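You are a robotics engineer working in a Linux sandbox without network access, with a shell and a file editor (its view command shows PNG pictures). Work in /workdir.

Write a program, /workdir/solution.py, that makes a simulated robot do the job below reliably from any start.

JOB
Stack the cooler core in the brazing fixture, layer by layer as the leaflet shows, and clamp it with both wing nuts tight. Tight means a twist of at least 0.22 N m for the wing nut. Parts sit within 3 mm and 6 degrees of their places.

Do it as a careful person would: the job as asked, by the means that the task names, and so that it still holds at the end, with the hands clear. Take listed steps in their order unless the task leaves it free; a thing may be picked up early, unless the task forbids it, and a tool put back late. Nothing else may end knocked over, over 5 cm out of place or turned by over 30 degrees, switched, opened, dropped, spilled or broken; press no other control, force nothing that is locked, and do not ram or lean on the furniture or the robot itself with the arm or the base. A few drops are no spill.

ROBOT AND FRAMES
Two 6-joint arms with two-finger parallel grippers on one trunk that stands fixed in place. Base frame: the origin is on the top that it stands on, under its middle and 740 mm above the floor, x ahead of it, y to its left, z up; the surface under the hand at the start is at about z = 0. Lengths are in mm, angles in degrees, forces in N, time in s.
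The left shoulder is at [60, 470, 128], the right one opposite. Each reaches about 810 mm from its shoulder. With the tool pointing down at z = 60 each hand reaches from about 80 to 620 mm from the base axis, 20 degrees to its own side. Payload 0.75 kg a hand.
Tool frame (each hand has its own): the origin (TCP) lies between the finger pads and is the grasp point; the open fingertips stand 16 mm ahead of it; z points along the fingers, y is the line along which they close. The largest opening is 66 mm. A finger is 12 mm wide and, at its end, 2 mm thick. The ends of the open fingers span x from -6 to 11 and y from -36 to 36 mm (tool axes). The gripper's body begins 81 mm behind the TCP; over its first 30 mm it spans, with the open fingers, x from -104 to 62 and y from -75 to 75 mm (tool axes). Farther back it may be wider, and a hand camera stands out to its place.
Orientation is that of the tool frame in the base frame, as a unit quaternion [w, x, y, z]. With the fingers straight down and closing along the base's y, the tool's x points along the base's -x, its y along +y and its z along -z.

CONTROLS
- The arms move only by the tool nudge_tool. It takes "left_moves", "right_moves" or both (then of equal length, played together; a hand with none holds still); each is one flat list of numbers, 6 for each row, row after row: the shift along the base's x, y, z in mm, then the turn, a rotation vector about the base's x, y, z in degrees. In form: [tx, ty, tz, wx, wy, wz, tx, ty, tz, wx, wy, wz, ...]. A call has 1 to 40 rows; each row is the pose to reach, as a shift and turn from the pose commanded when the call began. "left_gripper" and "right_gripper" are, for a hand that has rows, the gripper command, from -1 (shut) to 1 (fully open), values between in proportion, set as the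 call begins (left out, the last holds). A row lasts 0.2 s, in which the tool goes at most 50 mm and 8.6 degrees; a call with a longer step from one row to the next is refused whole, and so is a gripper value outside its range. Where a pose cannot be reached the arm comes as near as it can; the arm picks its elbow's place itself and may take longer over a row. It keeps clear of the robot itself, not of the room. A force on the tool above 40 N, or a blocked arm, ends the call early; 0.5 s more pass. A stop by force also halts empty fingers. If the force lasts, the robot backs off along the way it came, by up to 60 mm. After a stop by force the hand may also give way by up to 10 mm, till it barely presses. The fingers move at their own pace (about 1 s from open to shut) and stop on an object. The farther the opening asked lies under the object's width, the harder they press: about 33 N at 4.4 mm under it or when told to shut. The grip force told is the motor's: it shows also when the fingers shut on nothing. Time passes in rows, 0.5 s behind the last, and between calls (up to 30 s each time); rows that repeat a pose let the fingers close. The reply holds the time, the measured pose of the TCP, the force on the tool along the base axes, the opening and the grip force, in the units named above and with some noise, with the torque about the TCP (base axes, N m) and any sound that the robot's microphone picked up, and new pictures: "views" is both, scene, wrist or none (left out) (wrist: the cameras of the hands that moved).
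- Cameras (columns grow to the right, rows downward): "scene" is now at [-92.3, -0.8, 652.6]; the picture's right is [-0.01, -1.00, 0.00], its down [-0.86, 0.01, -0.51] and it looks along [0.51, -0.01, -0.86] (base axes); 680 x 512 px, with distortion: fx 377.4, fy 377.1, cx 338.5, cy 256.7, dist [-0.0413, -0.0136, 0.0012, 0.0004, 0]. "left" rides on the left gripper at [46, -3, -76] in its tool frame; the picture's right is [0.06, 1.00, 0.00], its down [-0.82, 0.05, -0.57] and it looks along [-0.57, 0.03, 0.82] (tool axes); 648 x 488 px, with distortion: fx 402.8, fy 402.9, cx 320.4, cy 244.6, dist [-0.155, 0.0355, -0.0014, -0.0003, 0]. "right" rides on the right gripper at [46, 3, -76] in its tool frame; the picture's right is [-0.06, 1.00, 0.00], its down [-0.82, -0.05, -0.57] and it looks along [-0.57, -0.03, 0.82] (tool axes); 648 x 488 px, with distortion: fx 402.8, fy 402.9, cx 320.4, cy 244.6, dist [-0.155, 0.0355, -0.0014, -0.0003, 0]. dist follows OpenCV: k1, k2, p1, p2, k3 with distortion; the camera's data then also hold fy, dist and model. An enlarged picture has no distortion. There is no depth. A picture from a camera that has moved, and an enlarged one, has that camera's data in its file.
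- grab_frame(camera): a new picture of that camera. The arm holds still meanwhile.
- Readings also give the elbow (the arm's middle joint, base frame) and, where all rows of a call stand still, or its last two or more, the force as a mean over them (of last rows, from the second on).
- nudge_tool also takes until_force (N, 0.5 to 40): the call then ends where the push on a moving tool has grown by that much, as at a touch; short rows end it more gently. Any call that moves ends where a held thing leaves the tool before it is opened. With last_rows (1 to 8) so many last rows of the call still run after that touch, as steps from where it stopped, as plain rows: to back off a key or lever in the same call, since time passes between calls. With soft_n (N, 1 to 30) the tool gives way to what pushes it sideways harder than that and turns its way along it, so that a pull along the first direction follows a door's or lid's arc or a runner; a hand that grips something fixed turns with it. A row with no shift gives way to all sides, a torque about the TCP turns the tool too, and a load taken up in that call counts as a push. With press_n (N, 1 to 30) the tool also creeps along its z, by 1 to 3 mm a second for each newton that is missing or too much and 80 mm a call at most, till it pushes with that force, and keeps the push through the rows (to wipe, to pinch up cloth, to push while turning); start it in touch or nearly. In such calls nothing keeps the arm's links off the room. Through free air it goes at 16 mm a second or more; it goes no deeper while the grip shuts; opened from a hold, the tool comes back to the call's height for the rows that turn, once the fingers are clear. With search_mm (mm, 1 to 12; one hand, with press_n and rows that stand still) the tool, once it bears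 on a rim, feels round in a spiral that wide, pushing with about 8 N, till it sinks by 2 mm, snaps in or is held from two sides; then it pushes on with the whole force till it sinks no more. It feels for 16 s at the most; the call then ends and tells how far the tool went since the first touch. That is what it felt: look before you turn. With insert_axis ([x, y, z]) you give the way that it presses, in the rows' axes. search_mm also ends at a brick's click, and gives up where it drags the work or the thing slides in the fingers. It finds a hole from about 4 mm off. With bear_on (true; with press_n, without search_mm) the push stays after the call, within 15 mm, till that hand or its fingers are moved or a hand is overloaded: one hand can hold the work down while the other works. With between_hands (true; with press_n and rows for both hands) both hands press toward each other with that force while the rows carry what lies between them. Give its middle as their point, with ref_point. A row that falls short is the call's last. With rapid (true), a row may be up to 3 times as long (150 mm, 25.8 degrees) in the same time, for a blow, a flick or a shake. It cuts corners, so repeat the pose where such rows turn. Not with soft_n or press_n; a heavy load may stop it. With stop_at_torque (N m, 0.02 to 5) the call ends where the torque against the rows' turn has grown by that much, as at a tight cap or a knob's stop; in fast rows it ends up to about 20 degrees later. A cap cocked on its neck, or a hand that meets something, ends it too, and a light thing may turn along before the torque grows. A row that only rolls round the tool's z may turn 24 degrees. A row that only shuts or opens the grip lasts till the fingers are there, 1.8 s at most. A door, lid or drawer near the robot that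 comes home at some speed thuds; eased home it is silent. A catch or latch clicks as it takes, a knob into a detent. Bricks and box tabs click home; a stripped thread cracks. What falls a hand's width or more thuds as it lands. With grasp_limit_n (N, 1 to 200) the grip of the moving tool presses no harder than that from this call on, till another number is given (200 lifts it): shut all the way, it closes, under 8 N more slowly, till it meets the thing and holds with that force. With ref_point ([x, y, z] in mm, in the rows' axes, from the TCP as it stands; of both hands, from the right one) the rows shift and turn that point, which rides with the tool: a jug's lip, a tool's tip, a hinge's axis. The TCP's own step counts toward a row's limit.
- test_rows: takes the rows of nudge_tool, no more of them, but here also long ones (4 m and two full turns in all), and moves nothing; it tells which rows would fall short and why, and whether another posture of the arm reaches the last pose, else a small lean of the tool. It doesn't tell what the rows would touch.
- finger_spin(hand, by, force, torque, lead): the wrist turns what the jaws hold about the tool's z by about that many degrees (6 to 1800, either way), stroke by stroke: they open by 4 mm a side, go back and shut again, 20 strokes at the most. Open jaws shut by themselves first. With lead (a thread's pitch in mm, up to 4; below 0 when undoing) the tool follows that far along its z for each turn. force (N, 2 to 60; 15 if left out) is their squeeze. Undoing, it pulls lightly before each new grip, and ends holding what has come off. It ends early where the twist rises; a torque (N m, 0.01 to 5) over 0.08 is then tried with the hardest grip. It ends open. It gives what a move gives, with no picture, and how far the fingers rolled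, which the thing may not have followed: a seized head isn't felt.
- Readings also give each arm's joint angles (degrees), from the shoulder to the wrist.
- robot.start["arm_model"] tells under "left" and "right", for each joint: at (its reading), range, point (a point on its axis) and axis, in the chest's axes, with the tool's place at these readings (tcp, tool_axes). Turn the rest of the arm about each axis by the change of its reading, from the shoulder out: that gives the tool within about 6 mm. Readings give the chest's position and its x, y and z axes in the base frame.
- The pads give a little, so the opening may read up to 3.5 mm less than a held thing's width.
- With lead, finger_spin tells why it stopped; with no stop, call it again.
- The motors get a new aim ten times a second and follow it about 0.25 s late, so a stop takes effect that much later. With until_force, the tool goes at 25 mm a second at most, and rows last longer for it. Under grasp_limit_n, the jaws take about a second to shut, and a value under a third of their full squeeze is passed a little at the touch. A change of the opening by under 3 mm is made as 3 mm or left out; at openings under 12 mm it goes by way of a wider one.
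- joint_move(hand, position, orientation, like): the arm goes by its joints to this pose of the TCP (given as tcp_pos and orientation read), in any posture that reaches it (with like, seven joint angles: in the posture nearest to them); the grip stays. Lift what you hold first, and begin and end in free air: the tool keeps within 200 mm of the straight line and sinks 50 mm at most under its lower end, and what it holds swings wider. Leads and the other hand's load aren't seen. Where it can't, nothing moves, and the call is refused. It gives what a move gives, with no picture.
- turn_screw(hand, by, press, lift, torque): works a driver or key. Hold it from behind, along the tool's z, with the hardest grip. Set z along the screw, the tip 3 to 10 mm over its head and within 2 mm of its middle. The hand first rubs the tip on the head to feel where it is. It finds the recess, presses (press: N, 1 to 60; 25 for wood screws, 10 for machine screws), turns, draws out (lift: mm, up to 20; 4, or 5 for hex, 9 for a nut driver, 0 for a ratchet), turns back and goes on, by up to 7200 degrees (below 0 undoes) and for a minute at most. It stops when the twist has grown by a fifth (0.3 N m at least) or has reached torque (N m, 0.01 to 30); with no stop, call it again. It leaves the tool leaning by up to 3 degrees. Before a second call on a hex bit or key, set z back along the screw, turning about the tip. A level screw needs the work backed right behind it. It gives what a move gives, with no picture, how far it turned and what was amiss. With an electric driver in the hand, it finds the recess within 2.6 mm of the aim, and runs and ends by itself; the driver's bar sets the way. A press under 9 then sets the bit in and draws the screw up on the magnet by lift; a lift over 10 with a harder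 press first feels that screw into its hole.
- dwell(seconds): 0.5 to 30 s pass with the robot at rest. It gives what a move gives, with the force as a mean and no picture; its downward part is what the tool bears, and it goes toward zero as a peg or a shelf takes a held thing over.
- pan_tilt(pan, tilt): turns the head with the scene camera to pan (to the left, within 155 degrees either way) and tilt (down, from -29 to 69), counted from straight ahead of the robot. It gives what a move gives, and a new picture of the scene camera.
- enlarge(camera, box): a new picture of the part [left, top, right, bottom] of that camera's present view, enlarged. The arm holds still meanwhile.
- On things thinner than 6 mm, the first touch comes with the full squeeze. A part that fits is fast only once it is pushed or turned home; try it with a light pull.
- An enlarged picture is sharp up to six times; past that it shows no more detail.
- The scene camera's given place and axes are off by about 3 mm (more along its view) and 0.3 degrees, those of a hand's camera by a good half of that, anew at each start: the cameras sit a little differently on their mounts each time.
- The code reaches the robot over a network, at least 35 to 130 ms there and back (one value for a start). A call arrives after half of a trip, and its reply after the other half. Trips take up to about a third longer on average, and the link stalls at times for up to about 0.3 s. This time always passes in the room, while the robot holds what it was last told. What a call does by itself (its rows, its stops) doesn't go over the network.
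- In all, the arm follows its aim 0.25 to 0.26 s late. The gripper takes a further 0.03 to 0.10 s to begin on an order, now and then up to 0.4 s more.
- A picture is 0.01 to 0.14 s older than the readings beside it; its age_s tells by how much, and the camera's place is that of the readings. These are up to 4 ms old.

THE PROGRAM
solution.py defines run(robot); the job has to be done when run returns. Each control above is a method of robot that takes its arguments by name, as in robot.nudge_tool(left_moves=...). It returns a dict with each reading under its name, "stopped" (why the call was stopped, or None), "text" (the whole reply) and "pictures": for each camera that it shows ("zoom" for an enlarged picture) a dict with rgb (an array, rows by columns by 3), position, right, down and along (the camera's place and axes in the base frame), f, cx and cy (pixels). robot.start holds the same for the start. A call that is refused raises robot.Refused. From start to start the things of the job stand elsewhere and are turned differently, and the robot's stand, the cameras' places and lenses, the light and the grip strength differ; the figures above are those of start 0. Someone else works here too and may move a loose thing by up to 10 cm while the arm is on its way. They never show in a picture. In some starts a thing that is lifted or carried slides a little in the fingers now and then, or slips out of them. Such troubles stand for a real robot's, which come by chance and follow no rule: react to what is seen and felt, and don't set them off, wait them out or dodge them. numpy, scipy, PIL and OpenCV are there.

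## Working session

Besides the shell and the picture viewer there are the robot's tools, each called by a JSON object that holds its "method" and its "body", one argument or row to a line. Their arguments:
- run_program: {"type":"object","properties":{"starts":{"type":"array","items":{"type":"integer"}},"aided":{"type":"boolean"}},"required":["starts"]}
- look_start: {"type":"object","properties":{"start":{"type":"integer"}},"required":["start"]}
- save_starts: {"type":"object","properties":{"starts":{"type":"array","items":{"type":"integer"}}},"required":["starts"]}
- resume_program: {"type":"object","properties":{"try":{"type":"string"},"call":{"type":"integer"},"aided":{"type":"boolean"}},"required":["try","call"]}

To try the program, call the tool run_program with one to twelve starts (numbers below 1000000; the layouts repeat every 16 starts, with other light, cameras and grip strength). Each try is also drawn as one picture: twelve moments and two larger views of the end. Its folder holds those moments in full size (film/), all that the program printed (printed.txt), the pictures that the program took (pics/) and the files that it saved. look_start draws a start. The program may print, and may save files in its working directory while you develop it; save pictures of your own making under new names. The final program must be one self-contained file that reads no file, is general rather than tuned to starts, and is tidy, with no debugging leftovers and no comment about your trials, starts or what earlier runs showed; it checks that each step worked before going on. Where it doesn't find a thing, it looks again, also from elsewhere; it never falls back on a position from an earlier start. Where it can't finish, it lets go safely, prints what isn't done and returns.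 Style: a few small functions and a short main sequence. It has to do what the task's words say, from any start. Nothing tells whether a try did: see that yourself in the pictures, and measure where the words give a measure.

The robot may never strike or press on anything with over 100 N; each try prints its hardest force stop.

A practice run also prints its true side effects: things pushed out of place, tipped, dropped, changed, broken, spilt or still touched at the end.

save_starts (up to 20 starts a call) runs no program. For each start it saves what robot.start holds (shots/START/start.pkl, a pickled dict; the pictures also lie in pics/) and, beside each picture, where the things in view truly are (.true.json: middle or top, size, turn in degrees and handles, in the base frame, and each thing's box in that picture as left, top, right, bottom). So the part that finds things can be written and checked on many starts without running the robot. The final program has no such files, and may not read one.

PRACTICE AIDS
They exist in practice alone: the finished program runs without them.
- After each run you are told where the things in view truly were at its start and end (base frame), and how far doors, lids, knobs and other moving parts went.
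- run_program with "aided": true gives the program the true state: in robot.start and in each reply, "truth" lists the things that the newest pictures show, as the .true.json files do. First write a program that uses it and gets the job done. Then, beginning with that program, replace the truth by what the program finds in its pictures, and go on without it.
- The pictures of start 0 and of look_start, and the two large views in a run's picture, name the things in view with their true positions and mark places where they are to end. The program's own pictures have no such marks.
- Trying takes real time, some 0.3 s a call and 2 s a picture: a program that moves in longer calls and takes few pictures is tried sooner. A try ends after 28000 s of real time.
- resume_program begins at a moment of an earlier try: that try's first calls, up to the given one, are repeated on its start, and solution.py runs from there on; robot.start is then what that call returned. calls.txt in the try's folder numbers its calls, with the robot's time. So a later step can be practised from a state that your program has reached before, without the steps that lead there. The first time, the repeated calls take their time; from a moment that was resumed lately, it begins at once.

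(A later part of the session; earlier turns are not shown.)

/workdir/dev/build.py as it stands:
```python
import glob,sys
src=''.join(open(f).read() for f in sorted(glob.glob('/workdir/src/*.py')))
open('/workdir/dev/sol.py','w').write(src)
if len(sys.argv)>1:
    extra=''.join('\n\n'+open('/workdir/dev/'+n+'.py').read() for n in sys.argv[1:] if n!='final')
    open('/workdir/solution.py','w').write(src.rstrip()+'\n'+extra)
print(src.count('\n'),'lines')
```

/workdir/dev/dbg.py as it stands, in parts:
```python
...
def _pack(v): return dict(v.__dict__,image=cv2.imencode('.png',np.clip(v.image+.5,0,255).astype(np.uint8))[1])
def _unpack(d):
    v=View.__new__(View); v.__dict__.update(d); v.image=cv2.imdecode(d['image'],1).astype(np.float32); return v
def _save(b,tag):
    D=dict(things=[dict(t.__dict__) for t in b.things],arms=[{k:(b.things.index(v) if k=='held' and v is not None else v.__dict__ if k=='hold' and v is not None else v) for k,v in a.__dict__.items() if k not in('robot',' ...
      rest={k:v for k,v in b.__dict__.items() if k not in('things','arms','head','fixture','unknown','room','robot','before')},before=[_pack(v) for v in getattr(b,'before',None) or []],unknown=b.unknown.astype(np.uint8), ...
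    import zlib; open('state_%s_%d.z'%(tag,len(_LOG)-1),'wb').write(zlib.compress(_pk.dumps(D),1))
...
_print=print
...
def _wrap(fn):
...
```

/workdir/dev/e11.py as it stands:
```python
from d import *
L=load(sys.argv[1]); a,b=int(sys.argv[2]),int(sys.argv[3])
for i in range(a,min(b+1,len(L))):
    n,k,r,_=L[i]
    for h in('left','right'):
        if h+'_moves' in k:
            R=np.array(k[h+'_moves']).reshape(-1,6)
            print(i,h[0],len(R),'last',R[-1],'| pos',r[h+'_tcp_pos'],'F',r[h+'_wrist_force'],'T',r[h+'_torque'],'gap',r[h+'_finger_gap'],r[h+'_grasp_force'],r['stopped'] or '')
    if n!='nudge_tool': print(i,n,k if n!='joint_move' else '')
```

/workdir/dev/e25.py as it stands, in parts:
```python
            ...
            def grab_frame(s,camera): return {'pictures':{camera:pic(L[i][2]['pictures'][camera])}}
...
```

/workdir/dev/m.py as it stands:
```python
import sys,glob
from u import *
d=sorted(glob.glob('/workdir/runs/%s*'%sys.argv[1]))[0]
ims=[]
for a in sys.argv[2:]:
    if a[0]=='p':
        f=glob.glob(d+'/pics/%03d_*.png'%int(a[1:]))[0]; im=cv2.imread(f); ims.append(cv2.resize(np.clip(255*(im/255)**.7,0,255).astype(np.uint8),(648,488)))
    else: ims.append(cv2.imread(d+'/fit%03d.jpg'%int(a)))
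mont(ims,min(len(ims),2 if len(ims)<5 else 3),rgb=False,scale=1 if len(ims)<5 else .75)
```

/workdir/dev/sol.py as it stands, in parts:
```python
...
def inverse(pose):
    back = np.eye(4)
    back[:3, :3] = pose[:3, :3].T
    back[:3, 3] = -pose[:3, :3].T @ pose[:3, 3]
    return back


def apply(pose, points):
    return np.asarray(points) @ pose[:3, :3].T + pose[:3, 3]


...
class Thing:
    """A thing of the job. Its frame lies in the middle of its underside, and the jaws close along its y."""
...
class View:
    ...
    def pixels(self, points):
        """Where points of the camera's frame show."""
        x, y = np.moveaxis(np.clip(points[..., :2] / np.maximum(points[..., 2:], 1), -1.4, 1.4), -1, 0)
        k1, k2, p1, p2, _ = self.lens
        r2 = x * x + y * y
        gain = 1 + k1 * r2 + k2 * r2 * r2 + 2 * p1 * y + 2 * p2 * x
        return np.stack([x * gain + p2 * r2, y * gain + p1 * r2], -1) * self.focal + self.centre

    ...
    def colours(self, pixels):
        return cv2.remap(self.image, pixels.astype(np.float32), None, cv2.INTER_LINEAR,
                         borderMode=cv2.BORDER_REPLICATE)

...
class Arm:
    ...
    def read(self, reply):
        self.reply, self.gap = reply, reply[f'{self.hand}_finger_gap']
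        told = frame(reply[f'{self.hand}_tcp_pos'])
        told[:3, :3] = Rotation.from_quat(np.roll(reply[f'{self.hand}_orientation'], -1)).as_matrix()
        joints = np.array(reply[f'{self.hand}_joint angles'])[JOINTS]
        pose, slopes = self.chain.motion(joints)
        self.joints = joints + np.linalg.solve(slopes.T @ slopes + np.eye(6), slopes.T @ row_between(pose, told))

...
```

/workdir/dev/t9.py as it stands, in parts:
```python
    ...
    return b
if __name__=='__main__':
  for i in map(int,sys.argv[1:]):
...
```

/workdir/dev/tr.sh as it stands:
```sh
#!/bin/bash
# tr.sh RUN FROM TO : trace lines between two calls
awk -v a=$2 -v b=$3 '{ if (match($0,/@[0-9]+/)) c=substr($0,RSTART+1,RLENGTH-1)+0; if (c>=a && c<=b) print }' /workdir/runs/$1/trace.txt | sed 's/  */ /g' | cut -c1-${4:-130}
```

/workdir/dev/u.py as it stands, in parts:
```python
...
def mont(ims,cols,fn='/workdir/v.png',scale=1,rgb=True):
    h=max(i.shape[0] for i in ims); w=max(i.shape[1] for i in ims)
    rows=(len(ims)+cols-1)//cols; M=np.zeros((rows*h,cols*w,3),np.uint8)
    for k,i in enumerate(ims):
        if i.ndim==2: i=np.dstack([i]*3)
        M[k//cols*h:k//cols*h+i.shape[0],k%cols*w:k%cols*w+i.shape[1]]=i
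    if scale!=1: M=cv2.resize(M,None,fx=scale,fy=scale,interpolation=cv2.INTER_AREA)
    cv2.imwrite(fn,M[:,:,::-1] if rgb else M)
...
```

View /workdir/v.png

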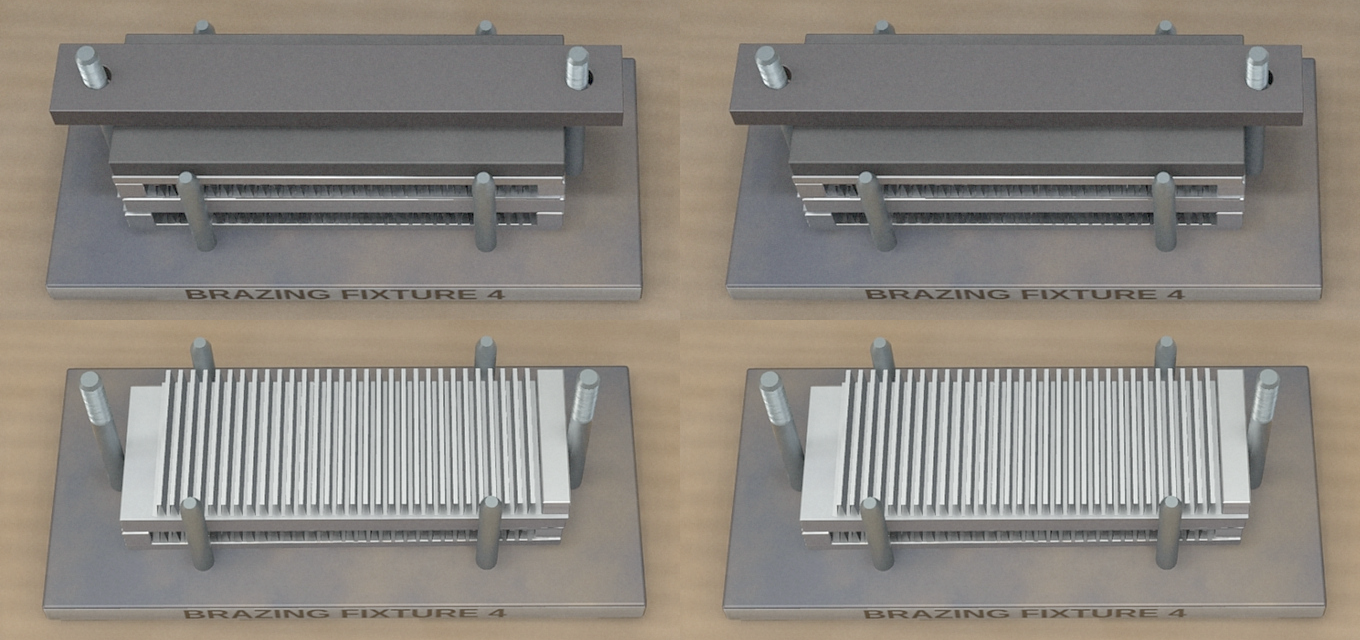

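```bash
cd /workdir; dev/tr.sh 035_start219 622 660 110 | grep -vE "take_bear|top |lower z3" | sed 's/^ //'; cd dev; cat > e34.py <<'E'
from d import *
import zlib,re
exec(open('dbg.py').read().split('def _unpack')[1].join(['def _unpack','']).split('def _save')[0])
def state(f):
    D=pickle.loads(zlib.decompress(open(f,'rb').read())); th=[]
    for d in D['things']: t=Thing(d['kind'],d['pose']); t.__dict__.update(d); th.append(t)
    return D,th,[t for t in th if t.kind=='fixture'][0]
if __name__=='__main__':
  rows=[]
  for run in sorted(glob.glob('/workdir/runs/035_start*')):
    done=set()
    for f in sorted(glob.glob(run+'/state_shortbar_*.z'),key=lambda f:int(f.split('_')[-1][:-2])):
        D,th,fx=state(f); st=[t for t in th if t.stacked]
        if len(st) not in(3,11) or len(st) in done: continue
        done.add(len(st)); v=_unpack(D['before'][1]); v.open[:]=1; z=17 if len(st)==3 else 40
        xs,ys=np.meshgrid(np.arange(-85,85,1/6),np.arange(-6,6,1/2))
        im=v.colours(v.pixels(apply(inverse(v.pose)@fx.pose,np.dstack([xs,ys-12,0*xs+z+10])))); im=np.clip(255*(im/255)**.8,0,255).astype(np.uint8)
        im=np.hstack([im[:,:250],im[:,-250:]]); im=cv2.resize(im,None,fx=2,fy=1.3); cv2.putText(im,run[-3:],(0,14),0,.5,(255,0,0),1)
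        for x in (-69.5+1,69.5+1): c=int((x+85)*12) if x<0 else int(1000-(85-x)*12); im[:8,c]=(255,0,0)
        rows.append(im)
  mont(rows,1)
E
python3 e34.py
```

```text
fit 100 @630 stack_part/head short bar q 0.99/85 s 0.99 x [ 0.5 0.3 -0. -0.1 0.4 -0.1]
== wide fin @630 t1353
take left wide fin [ 57.9 291.1 0. ] yaw 174 hold [0. 0. 1.9] lean 5 cost 0.2 to [212.9 28.7 43.8] @630 t1353
fin 102 @636 look_at/hand wide fin True [0. 0.4 0. 0. 0. 0. ]
lower z2 [ 0.6 -0.1 0.1 -0.2 -0.3 -0.2] @638
trim z2 [ 0.6 -0.1 0. -0.2 -0.3 -0.2] @638
took gap 53.5 force 9.6 @639 t1374
trim z100 [ 0.2 0.4 -0.9 0.2 0. -0.2] @644
fin 103 @645 check_aim/head wide fin True [ 0.4 -3.4 0. 0. 0. 0. ]
trim z100 [ 0.2 0. -0.9 0.2 0. -0.2] @645
lower z44 [ 0.6 -1.1 2.3 -0.3 -0.2 -0. ] @648
lower z43 [ 0.9 1.3 2.3 0.2 -0.2 0.1] @651
fin 104 @660 stack_part/head wide fin True [0.4 0.8 0. 0. 0. 0. ]
== short bar @660 t1417
take right short bar [ 364.2 -368. 0. ] yaw 0 hold [0. 0. 1.9] lean 5 cost 0.7 to [212.5 97.3 43.7] @660 t141
```

View /workdir/v.png

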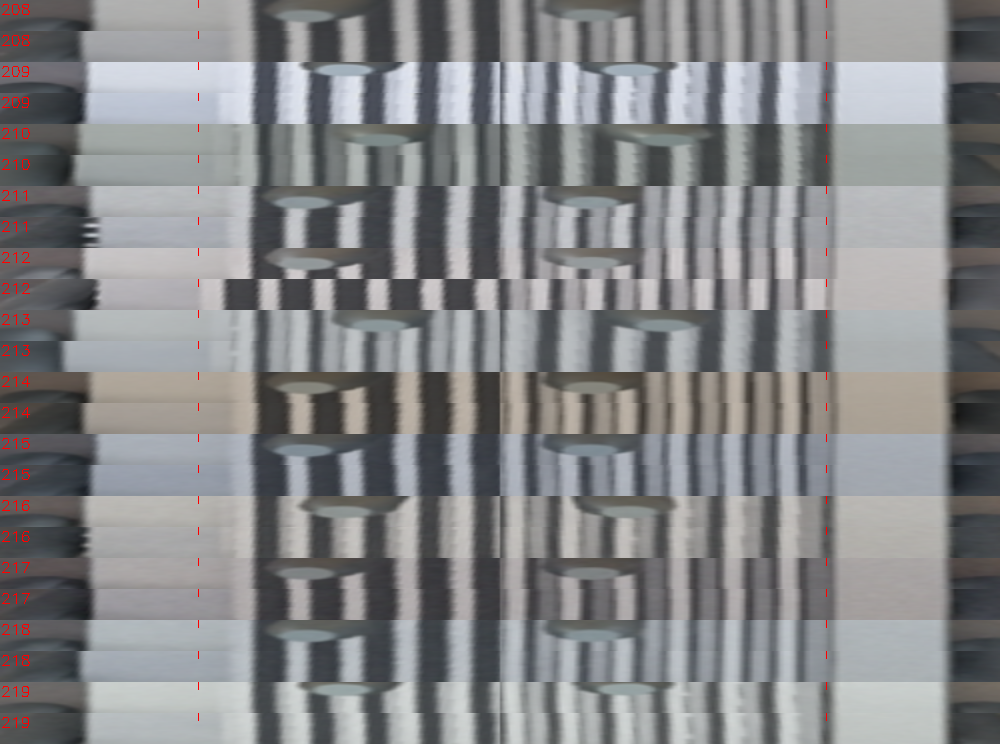

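```bash
cd /workdir/dev; python3 m.py 035_start219 113 114; python3 e11.py 035_start219 688 696 | cut -c1-150; python3 e11.py 035_start219 736 743 | cut -c1-150; grep -E "INJ|slipped" ../runs/035_start219/trace.txt | cut -c1-60; ls ../runs/035_start219/film
```

```text
688 grab_frame {'camera': 'right'}
689 r 5 last [-0.17  0.07  0.83 -0.95  0.38  0.07] | pos [212.8, 84.0, 118.9] F [-0.2, -0.3, -0.1] T [-0.03, -0.04, 0.0] gap 52.9 23.3 
690 r 5 last [ 0.11  0.25 -1.74 -0.04 -0.09 -0.02] | pos [213.2, 85.0, 118.1] F [0.3, 1.5, -0.5] T [0.09, -0.03, -0.03] gap 52.9 22.7 
691 r 5 last [ 0.02 -0.32 -1.44 -0.16 -0.01  0.  ] | pos [212.7, 83.6, 113.6] F [-2.5, -8.7, -3.4] T [0.2, 0.02, 0.03] gap 52.9 22.8 
692 r 5 last [ 0.3   0.18  0.67  0.11 -0.07  0.  ] | pos [213.4, 84.5, 112.6] F [1.0, 1.2, -0.2] T [0.14, -0.08, -0.02] gap 52.9 22.8 
693 r 13 last [  0.58   1.99 -43.41   0.23   0.4   -0.26] | pos [212.6, 83.9, 67.0] F [-1.9, -4.7, -3.1] T [0.14, -0.12, 0.0] gap 52.9 22.8 
694 r 5 last [-0.11  0.06  0.08 -0.27 -0.29 -0.01] | pos [214.0, 85.0, 72.5] F [1.2, 2.2, -1.0] T [-0.02, 0.0, -0.02] gap 52.9 22.4 
695 r 5 last [-0.04 -0.08  0.36  0.1  -0.07 -0.05] | pos [213.2, 83.8, 69.3] F [2.0, 6.8, -0.5] T [-0.18, -0.02, -0.05] gap 52.9 22.3 
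696 r 6 last [ 0.19  3.39 -2.23  0.18  0.36  0.07] | pos [213.7, 86.0, 71.5] F [-3.2, -11.8, -2.7] T [0.13, 0.0, -0.01] gap 52.9 22.4 
736 r 5 last [ 0.28  0.3   1.03  0.07 -0.2  -0.08] | pos [213.6, 85.1, 113.2] F [3.6, 11.0, 2.5] T [-0.14, 0.07, -0.03] gap 52.9 22.8 
737 r 13 last [  0.59   1.02 -45.39   0.51   0.27  -0.28] | pos [213.9, 83.8, 66.6] F [-0.5, -1.5, -2.3] T [0.16, -0.12, 0.03] gap 52.9 22.7 
738 r 5 last [ 0.03 -0.06 -0.05  0.16  0.1  -0.  ] | pos [214.1, 84.0, 72.8] F [-1.5, -9.2, -2.1] T [0.16, -0.03, -0.03] gap 52.9 21.9 
739 r 5 last [ 0.03 -0.01 -0.02  0.08  0.08 -0.05] | pos [213.6, 84.6, 68.4] F [1.1, 1.7, 0.5] T [-0.02, 0.01, -0.02] gap 52.9 22.5 
740 r 6 last [-0.01  3.43 -1.73 -0.22 -0.18  0.07] | pos [214.4, 86.9, 65.7] F [5.1, 10.8, 4.3] T [-0.21, 0.08, 0.04] gap 52.9 23.1 
741 r 8 last [ 0.1  -0.23 -9.02 -0.   -0.   -0.05] | pos [214.4, 86.9, 65.6] F [1.6, 5.8, 8.5] T [-0.3, 0.24, 0.05] gap 52.9 23.0 
742 r 8 last [ 0.  0.  0. -0.  0.  0.] | pos [214.4, 86.8, 65.5] F [0.6, 0.6, 5.0] T [-0.11, 0.2, 0.02] gap 52.9 22.7 
743 r 10 last [ 0.27 -2.5  59.01  0.33 -0.24  0.31] | pos [214.3, 87.1, 117.8] F [-3.4, -9.4, -3.5] T [0.11, -0.09, -0.01] gap 52.9 22.7 
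TROUBLE @241 t506 Trouble: the thin sheet slipped out of the
TROUBLE @282 t608 Trouble: the thin sheet slipped out of the
TROUBLE @320 t697 Trouble: the thin sheet slipped out of the
00_0s.png
01_94s.png
02_190s.png
03_337s.png
04_571s.png
05_717s.png
06_811s.png
07_999s.png
08_1237s.png
09_1496s.png
10_1668s.png
11_1914s.png
```

View /workdir/v.png

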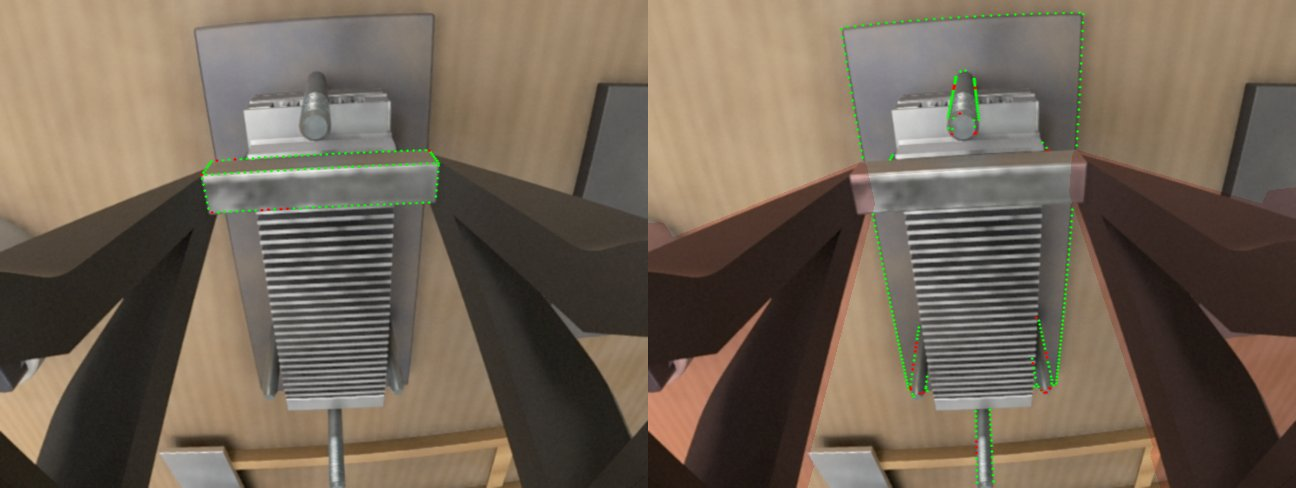

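```bash
cd /workdir/dev; cat > xt.py <<'E'
def _exp(robot):
    seen=set()
    for cam in ('scene','left','right'):
        r=robot.grab_frame(camera=cam)
        for u in r['truth']:
            k=(u['name'],tuple(u['centre']))
            if k not in seen and (u['centre'][2]>38 or 'fixture' in u['name']) and abs(u['centre'][1])<200: seen.add(k); _print(u['name'],u['centre'],u['yaw'],u['tilt'],u['foot_top_z'])
    r=robot.enlarge(camera='scene',box=[200,230,400,380])
run=_wrap(_exp)
E
python3 build.py dbg xt
```

```text
1789 lines
```

{"method": "resume_program", "body": {
  "try": "035_start219",
  "call": 700,
  "aided": true
}}

```text
start 219: the program ran to its end; ended at 1487 s after 4 calls; force stops 0; side effects: bp short4 is still touched; bp wide1 is still touched; picture: runs/036_start219/film.png
truly, at the start (base frame, mm): thick side plate middle [354.0, -220.0, 15.0], turned -86.0 degrees; short bar middle [359.0, -371.0, 5.0], turned 180.0 degrees; short bar middle [559.0, -326.0, 5.0], turned -86.0 degrees; wide fin middle [285.0, 252.0, 5.0], turned -87.0 degrees; thin parting sheet middle [269.0, -225.0, 13.0], turned -86.0 degrees; long bar middle [562.0, 333.0, 5.0], turned 157.0 degrees; long bar middle [538.0, 132.0, 5.0], turned 113.0 degrees; narrow fin middle [374.0, 231.0, 5.0], turned -94.0 degrees; thin parting sheet middle [184.0, -231.0, 13.0], turned -86.0 degrees; short bar middle [200.0, 191.0, 5.0], turned 147.0 degrees; short bar middle [300.0, -7.0, 5.0], turned 144.0 degrees; wide fin middle [56.0, 289.0, 5.0], turned 174.0 degrees; thick side plate middle [99.0, -237.0, 15.0], turned -86.0 degrees; graphite block middle [373.0, 20.0, 5.0], turned -90.0 degrees; pressure bar middle [444.0, 94.0, 5.0], turned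 -83.0 degrees; wing nut middle [193.0, -382.0, 10.0], turned 163.0 degrees
truly, at the end (base frame, mm): thick side plate middle [210.0, 21.0, 15.0], turned 90.0 degrees; short bar middle [211.0, 96.0, 54.0], turned 90.0 degrees; short bar middle [211.0, -56.0, 45.0], turned -90.0 degrees; wide fin middle [211.0, 21.0, 22.0], turned 90.0 degrees; thin parting sheet middle [209.0, 20.0, 39.0], turned 90.0 degrees; long bar middle [233.0, 20.0, 33.0], turned 90.0 degrees; long bar middle [188.0, 20.0, 33.0], turned -90.0 degrees; narrow fin middle [211.0, 20.0, 33.0], turned 90.0 degrees; thin parting sheet middle [211.0, 21.0, 28.0], turned 90.0 degrees; short bar middle [210.0, 96.0, 22.0], turned 90.0 degrees; short bar middle [212.0, -55.0, 22.0], turned 90.0 degrees; wide fin middle [210.0, 20.0, 45.0], turned -91.0 degrees; thick side plate middle [99.0, -237.0, 15.0], turned -86.0 degrees; graphite block middle [373.0, 20.0, 5.0], turned -90.0 degrees; pressure bar middle [444.0, 94.0, 5.0], turned -83.0 degrees; wing nut middle [193.0, -382.0, 10.0], turned 163.0 degrees
short bar [211.0, 96.0, 54.0] 90.0 1 [49.0, 59.0]
short bar [211.0, -56.0, 45.0] -90.0 0 [40.0, 50.0]
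thin parting sheet [209.0, 20.0, 39.0] 90.0 0 [38.0, 40.0]
wide fin [210.0, 20.0, 45.0] -91.0 0 [39.0, 50.0]
brazing fixture [210.0, 20.0, 47.0] -90.0 0 [0.0, 94.0]
calls 5 real 3 s
```

```bash
cd /workdir; for r in runs/035_start* runs/032_start*; do awk -v r=${r#runs/} '/ take .*(plate|sheet)/{t=$0; sub(/ hold.*lean/," lean",t); sub(/cost.*/,"",t); gsub(/ +/," ",t); s=1; tr=""} s&&/  top/{top=$2} s&&/  trim/&&!took{tr=$0; sub(/.*\[/,"[",tr); sub(/@.*/,"",tr); gsub(/ +/," ",tr)} s&&/ took/{took=1; g=$3" "$5; t0=substr($NF,2)} s&&/check_grip/&&!cg{cg=$0; sub(/.*\[/,"[",cg); gsub(/ +/," ",cg)} s&&/left the tool/{row=$0; sub(/.*row /,"",row); sub(/ .*/,"",row)} s&&/TROUBLE/{ if ($0~/slipped|jaws/) print substr(r,10),t,"top",top,tr,g,"dt",substr($3,2)-t0,"row",row,cg; s=0;took=0;cg=""} /^==/{s=0;took=0;cg=""}' $r/trace.txt; done | sed 's/ take//'
```

```text
208  right thick plate [ 254.5 -162.4 12. ] yaw 90 lean 5  top 15.8 [-0.1 -0.8 -0.6 -0. 0.2 -0.1]  53.5 24.1 dt 4 row 5 
208  right thick plate [ 254.3 -162. 11.1] yaw 89 lean 5  top 16.1 [ 0.4 0.7 -0. 0.2 0. 0.1]  53.5 23.8 dt 2 row 6 
209  right thin sheet [ 286.2 -217.5 12. ] yaw 90 lean 0  top 13.7 [-0.9 -0.2 -0. 0. 0.1 -0.2]  53.3 9.2 dt 5 row 7 
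210  right thick plate [ 506. -231. 12.] yaw 96 lean 0  top 15.3 [-0.9 0.2 -0.6 -0.2 0.1 -0. ]  53.4 24.8 dt 24 row 14 [ 0.7 -0.1 -7.3 0. -0.8 -0. ]
217  right thick plate [ 247.3 -161.9 12. ] yaw 90 lean 5  top 16.2 [ 0.1 0.5 -0.6 0. 0. -0.1]  53.6 24.6 dt 4 row 5 
217  right thin sheet [ 332.5 -161.9 12. ] yaw 90 lean 5  top 13.7 [-0.6 -0.3 -0.5 -0.1 0.1 -0. ]  53.2 11.8 dt 19 row 6 [ 0.8 -0. -0.3 -0.1 -0. -0.1]
218  right thin sheet [ 221.9 -146.5 12. ] yaw 88 lean 5  top 13.4 [-0.3 0.6 -0. 0. 0.1 -0.2]  53.5 10.1 dt 2 row 8 
219  right thin sheet [ 188.5 -227.8 12. ] yaw 94 lean 0  top 13.4 [ 0.4 0.5 -0. 0.2 -0.1 0.2]  53.5 10.2 dt 12 row 8 
219  right thin sheet [207.5 -28.3 46.2] yaw 141 lean 35  top 48.3 [-0.9 0.7 0.8 0.4 0.1 -0. ]  53.5 9.7 dt 4 row 6 
219  left thin sheet [118.4 -59.7 7.5] yaw -40 lean 0  top 8.6 [-0.2 -0.9 0.4 -0.2 -0.2 0. ]  52.9 9.7 dt 2 row 7 
219  left thin sheet [118. -59.9 6.8] yaw -41 lean 0  top 8.3 [-0.3 -0.8 -0. -0.3 0. -0.1]  52.9 9.7 dt 97 row 7 
219  left thin sheet [127.3 -46. 8.3] yaw -41 lean 0  top 8.7 [-0.7 -0.2 0.3 -0.5 -0.1 -0.3]  52.9 9.7 dt 189 row 7 
70  right thin sheet [ 341.5 -197.7 12. ] yaw 88 lean 5  top 13.0 [ 0.1 0.7 -0.2 0.5 -0.3 0.1]  53.4 9.9 dt 2 row 6 
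76  right thin sheet [ 322.2 -164.1 12. ] yaw 89 lean 5  top 13.4 [-0.5 -0.8 0.3 -0.4 0.2 -0.1]  53.4 10.0 dt 2 row 7 
78  right thin sheet [ 315.3 -224.6 12. ] yaw 87 lean 5  top 14.1 [-0.2 0.3 0.7 -0.1 0.2 0. ]  53.2 11.0 dt 10 row 19 
78  right thin sheet [ 319.5 -101.4 0.1] yaw -162 lean 10  top 1.6 [-0. -0.4 0. 0.1 -0.1 0.1]  53.2 10.5 dt 5 row 5 
78  right thin sheet [331.8 -98.8 0.1] yaw -163 lean 10  top 1.6 [-0.5 -0.4 0. 0.1 -0.1 -0.1]  53.2 9.7 dt 29 row 3 [-0. -0. -0.1 -0.1 0.1 0.3]
```

```bash
cd /workdir; ls; wc -l src/*; ls dev | head -100; cat dev/build.py; cat dev/ed.py
```

```text
dev
pics
runs
shots
solution.py
src
start0
v.png
v2.png
v3.png
   90 src/10_geometry.py
  140 src/20_shapes.py
  222 src/30_vision.py
  227 src/40_survey.py
   97 src/45_hunt.py
  329 src/50_arm.py
  233 src/60_bench.py
  287 src/70_handling.py
   94 src/80_nuts.py
   70 src/90_main.py
 1789 total
a.txt
b.txt
build.py
cache0.pkl
cache1.pkl
cache10.pkl
cache11.pkl
cache12.pkl
cache13.pkl
cache14.pkl
cache15.pkl
cache2.pkl
cache3.pkl
cache4.pkl
cache5.pkl
cache6.pkl
cache7.pkl
cache8.pkl
cache9.pkl
cases.py
d.py
dbg.py
drops.py
e1.py
e10.py
e11.py
e12.py
e13.py
e14.py
e15.py
e16.py
e17.py
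e2.pkl
e2.py
e20.py
e21.py
e22.py
e23.py
e24.py
e25.py
e26.py
e27.py
e28.py
e29.py
e2b.pkl
e3.py
e30.py
e31.py
e32.py
e33.py
e34.py
e3b.py
e4.py
e5.py
e6.py
e7.py
e8.py
e9.py
ed.py
exphead.py
kin0.py
m.py
mkfins.py
o0.txt
o1.txt
p1.py
p10.py
p11.py
p12.py
p13.py
p14.py
p2.py
p3.py
p4.py
p5.py
p6.py
p7.py
p8.py
p9.py
r.py
sol.py
src_028
t1.py
t2.py
t3.py
t3b.py
t4.py
t5.py
t6.py
t7.py
t8.py
t9.py
tr.sh
u.py
vis0.py
x0.py
x1.py
x10.py
x11.py
x2.py
import glob,sys
src=''.join(open(f).read() for f in sorted(glob.glob('/workdir/src/*.py')))
open('/workdir/dev/sol.py','w').write(src)
if len(sys.argv)>1:
    extra=''.join('\n\n'+open('/workdir/dev/'+n+'.py').read() for n in sys.argv[1:] if n!='final')
    open('/workdir/solution.py','w').write(src.rstrip()+'\n'+extra)
print(src.count('\n'),'lines')
def sub(fn,a,b):
    import glob
    fn=glob.glob('/workdir/src/%s*.py'%fn)[0] if not fn.endswith('.py') else fn
    s=open(fn).read(); assert s.count(a)==1,(fn,a,s.count(a)); open(fn,'w').write(s.replace(a,b))
```

```bash
cd /workdir; cat src/10* src/20*
```

```text
"""Stacks the cooler core in the brazing fixture and clamps it with the two wing nuts.

Things are found by fitting their edges in the pictures. The head camera maps the table; the hand
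cameras tie each arm's joint readings to that map. Lengths are in mm, angles in degrees.
"""
from collections import namedtuple
from copy import copy
from itertools import product, takewhile

import cv2
import numpy as np
from scipy.optimize import minimize
from scipy.spatial import ConvexHull
from scipy.spatial.transform import Rotation


class Trouble(Exception):
    """A step did not work out."""


# ---------------------------------------------------------------- poses

def frame(shift=(0, 0, 0), turn=(0, 0, 0)):
    """A 4 x 4 pose from a shift and a rotation vector."""
    pose = np.eye(4)
    pose[:3, :3] = cv2.Rodrigues(np.radians(np.asarray(turn, float)))[0]
    pose[:3, 3] = shift
    return pose


def flat(x=0, y=0, z=0, yaw=0):
    return frame((x, y, z), (0, 0, yaw))


def moved(pose, step):
    """The pose after a shift and turn along its own axes."""
    return pose @ frame(step[:3], step[3:6])


def inverse(pose):
    back = np.eye(4)
    back[:3, :3] = pose[:3, :3].T
    back[:3, 3] = -pose[:3, :3].T @ pose[:3, 3]
    return back


def apply(pose, points):
    return np.asarray(points) @ pose[:3, :3].T + pose[:3, 3]


def turn_of(matrix):
    return Rotation.from_matrix(matrix[:3, :3]).as_rotvec(degrees=True)


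def yaw_of(pose):
    return np.degrees(np.arctan2(pose[1, 0], pose[0, 0]))


def step_between(start, end):
    """The shift and turn, along the start's own axes, that leads to the end."""
    change = inverse(start) @ end
    return np.r_[change[:3, 3], turn_of(change)]


def row_between(start, end):
    """The shift and turn, along the base's axes, that leads from start to end."""
    return np.r_[end[:3, 3] - start[:3, 3], turn_of(end[:3, :3] @ start[:3, :3].T)]


def from_axes(axes, position):
    pose = frame(position)
    pose[:3, :3] = Rotation.from_matrix(np.transpose(axes)).as_matrix()
    return pose


def spread(*sigmas):
    return np.diag(np.square(np.hstack(sigmas).astype(float)))


def raised(pose, height):
    return frame((0, 0, height)) @ pose


def lies_flat(pose):
    return pose[..., 2, 2] > np.cos(np.radians(1.5))


def first(entry):
    return entry[0]


# ---------------------------------------------------------------- the things of the job

class Shape:
    """Convex bodies, and the rims of holes in them, in a thing's own frame."""

    def __init__(self, *bodies, rims=()):
        self.bodies, self.planes, edges = bodies, [], []
        for points in bodies:
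            hull = ConvexHull(points)
            faces = hull.equations
            self.planes.append(np.unique(faces.round(5), axis=0))
            for i, k in np.ndindex(hull.neighbors.shape):
                j = hull.neighbors[i, k]
                if i < j and faces[i, :3] @ faces[j, :3] < 0.9999:
                    edges.append((*points[np.delete(hull.simplices[i], k)], faces[i], faces[j]))
        for rim in rims:
            top = np.array([0, 0, 1, -rim[0, 2]])
            edges += [(a, b, top, -top) for a, b in zip(rim, np.roll(rim, 1, axis=0))]
        self.starts, self.ends, self.left, self.right = map(np.array, zip(*edges))
        self.sharp = (self.left[:, :3] * self.right[:, :3]).sum(1) < 0.7
        self.lengths = np.linalg.norm(self.ends - self.starts, axis=1)
        self.points = np.vstack(bodies)
        self.middles = np.array([(body.min(0) + body.max(0)) / 2 for body in bodies])
        self.radii = np.array([np.linalg.norm(np.ptp(body, axis=0)) / 2 for body in bodies])

    def shown(self, eyes):
        """Which edges show to an eye (x, y, z, 1), or to each of several."""
        return self.bordering(eyes) | ((eyes @ self.left.T > 0) & self.sharp)

    def bordering(self, eyes):
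        return (eyes @ self.left.T > 0) ^ (eyes @ self.right.T > 0)

    def along_edges(self, edges, step):
        """Evenly spaced points on some of the edges, with their directions and their edges."""
        total = np.cumsum(self.lengths[edges])
        at = np.arange(step / 2, self.lengths[edges].sum(), step)
        number = np.searchsorted(total, at)
        edge = edges[number]
        along = (self.ends - self.starts)[edge] / self.lengths[edge, None]
        return self.ends[edge] + along * (at - total[number])[:, None], along, edge

    def outline(self, eye, step):
        return self.along_edges(np.flatnonzero(self.shown(np.r_[eye, 1])), step)[:2]

    def hides(self, eye, points):
        """Which of the points lie behind the shape, seen from the eye."""
        rays = points - eye
        lengths = np.linalg.norm(rays, axis=1)
        offsets = self.middles - eye
        near = (offsets ** 2).sum(1) - (rays / lengths[:, None] @ offsets.T) ** 2 < self.radii ** 2
        hidden = np.zeros(len(points), bool)
        for planes, mine in zip(self.planes, near.T):
            if mine.any():
                slope = rays[mine] @ planes[:, :3].T + 1e-9
                cut = -(planes @ np.r_[eye, 1] + 0.2) / slope
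                enter = np.where(slope < 0, cut, 0).max(1)
                leave = np.where(slope > 0, cut, 9).min(1)
                hidden[mine] |= (enter < leave) & (enter < 1 - 0.5 / lengths[mine])
        return hidden


def block(length, width, height):
    return np.array(list(product((-length / 2, length / 2), (-width / 2, width / 2), (0, height))))


def circle(x, y, z, radius):
    angles = np.linspace(0, 2 * np.pi, 16, endpoint=False)
    return np.c_[x + radius * np.cos(angles), y + radius * np.sin(angles), np.full(16, z)]


def post(x, y, *rings):
    """A round body through rings of (height, radius)."""
    return np.vstack([circle(x, y, z, radius) for z, radius in rings])


STUD_X, STUD_TOP, PIN_TOP, BASE_TOP, RACK_TOP = 84.75, 93.4, 62.7, 12.0, 12.0
SIZES = {
    'fixture': (220, 100, BASE_TOP), 'thick plate': (160, 54, 5), 'thin sheet': (160, 54, 1.5),
    'wide fin': (139, 54, 10), 'narrow fin': (160, 33, 10), 'short bar': (10, 54, 10),
    'long bar': (160, 10, 10), 'graphite block': (160, 54, 10), 'pressure bar': (200, 28, 10),
    'wing nut': (17, 40, 20),
}
GRIPS = {  # the fingertips' height above the underside, and the squeeze and the weight in N
    'thick plate': (-2, 200, 1.15), 'thin sheet': (-3, 12, 0.35), 'wide fin': (1.5, 12, 0.3),
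    'narrow fin': (3, 12, 0.2), 'short bar': (1.5, 25, 0.15), 'long bar': (4.5, 200, 0.4),
    'graphite block': (1.5, 25, 1.5), 'pressure bar': (1.5, 200, 4.3), 'wing nut': (4, 200, 0.2),
}
ON_RACK = ('thick plate', 'thin sheet')
CRESTS = {'wide fin': (0, 30), 'narrow fin': (1, 8)}  # the axis across them, and their number
WING = [(6.2, 2.9), (12.5, 2.9), (20, 13.1), (18.6, 19.2), (12.4, 19.2), (6.2, 10.6)]
SHAPES = {kind: Shape(block(*size)) for kind, size in SIZES.items()} | {
    'fixture': Shape(
        block(*SIZES['fixture']),
        *[post(x, y, (BASE_TOP, 4), (PIN_TOP - 5, 4), (PIN_TOP, 2.1))
          for x, y in product((-52, 52), (-31.75, 31.75))],
        *[post(x, 0, (BASE_TOP, 4), (STUD_TOP - 1.5, 4), (STUD_TOP, 2.9)) for x in (-STUD_X, STUD_X)]),
    'wide fin': Shape(block(133.6, 54, 10)),
    'narrow fin': Shape(block(160, 28.4, 10)),
    'short bar': Shape(block(9.6, 53.6, 9.6) + (0, 0, 0.2)),
    'long bar': Shape(block(159.5, 9.5, 9.5) + (0, 0, 0.25)),
    'pressure bar': Shape(block(*SIZES['pressure bar']), rims=[circle(x, 0, 10, 4.8) for x in (-STUD_X, STUD_X)]),
    'wing nut': Shape(
        post(0, 0, (0, 9.3), (10.6, 7.6)),
        *[np.array([(x, side * y, z) for y, z in WING for x in (-1.9, 1.9)]) for side in (-1, 1)],
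        rims=[circle(0, 0, 10.6, 4.45)]),
}
TIP = np.array([4.1, 0, 15.6])
FINGER = np.array([(-1.05, 0, 15.6), (-21.2, 5.65, -41), (-1.05, 0.1, 15.6), (-21.2, 29.5, -41),
                   (9.25, 0, 15.6), (19.5, 5.65, -41), (9.25, 0.1, 15.6), (19.6, 29.5, -41)])
KNUCKLE = np.array(list(product((-24, 29), (5.6, 45), (-42, -62))))
HAND_CAMERA = np.array(list(product((34, 62), (-15, 15), (-68, -81))))
HAND_RAIL = np.array(list(product((-29, 29), (-70, 70), (-66, -130))))
HAND_BODY = np.array(list(product((-104, 62), (-75, 75), (-81, -160))))


def on_jaws(points, gap):
    """A finger's points, which count from its inner face, for both jaws in the tool's frame."""
    return [(points + (0, gap / 2, 0)) * (1, side, 1) for side in (-1, 1)]


class Thing:
    """A thing of the job. Its frame lies in the middle of its underside, and the jaws close along its y."""

    def __init__(self, kind, pose):
        self.kind, self.pose = kind, pose
        self.sure, self.astray, self.stacked, self.home = kind not in ON_RACK, False, False, pose

    @property
    def shape(self):
        return SHAPES[self.kind]

    @property
    def size(self):
        return SIZES[self.kind]

    @property
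    def weight(self):
        return GRIPS[self.kind][2]
```

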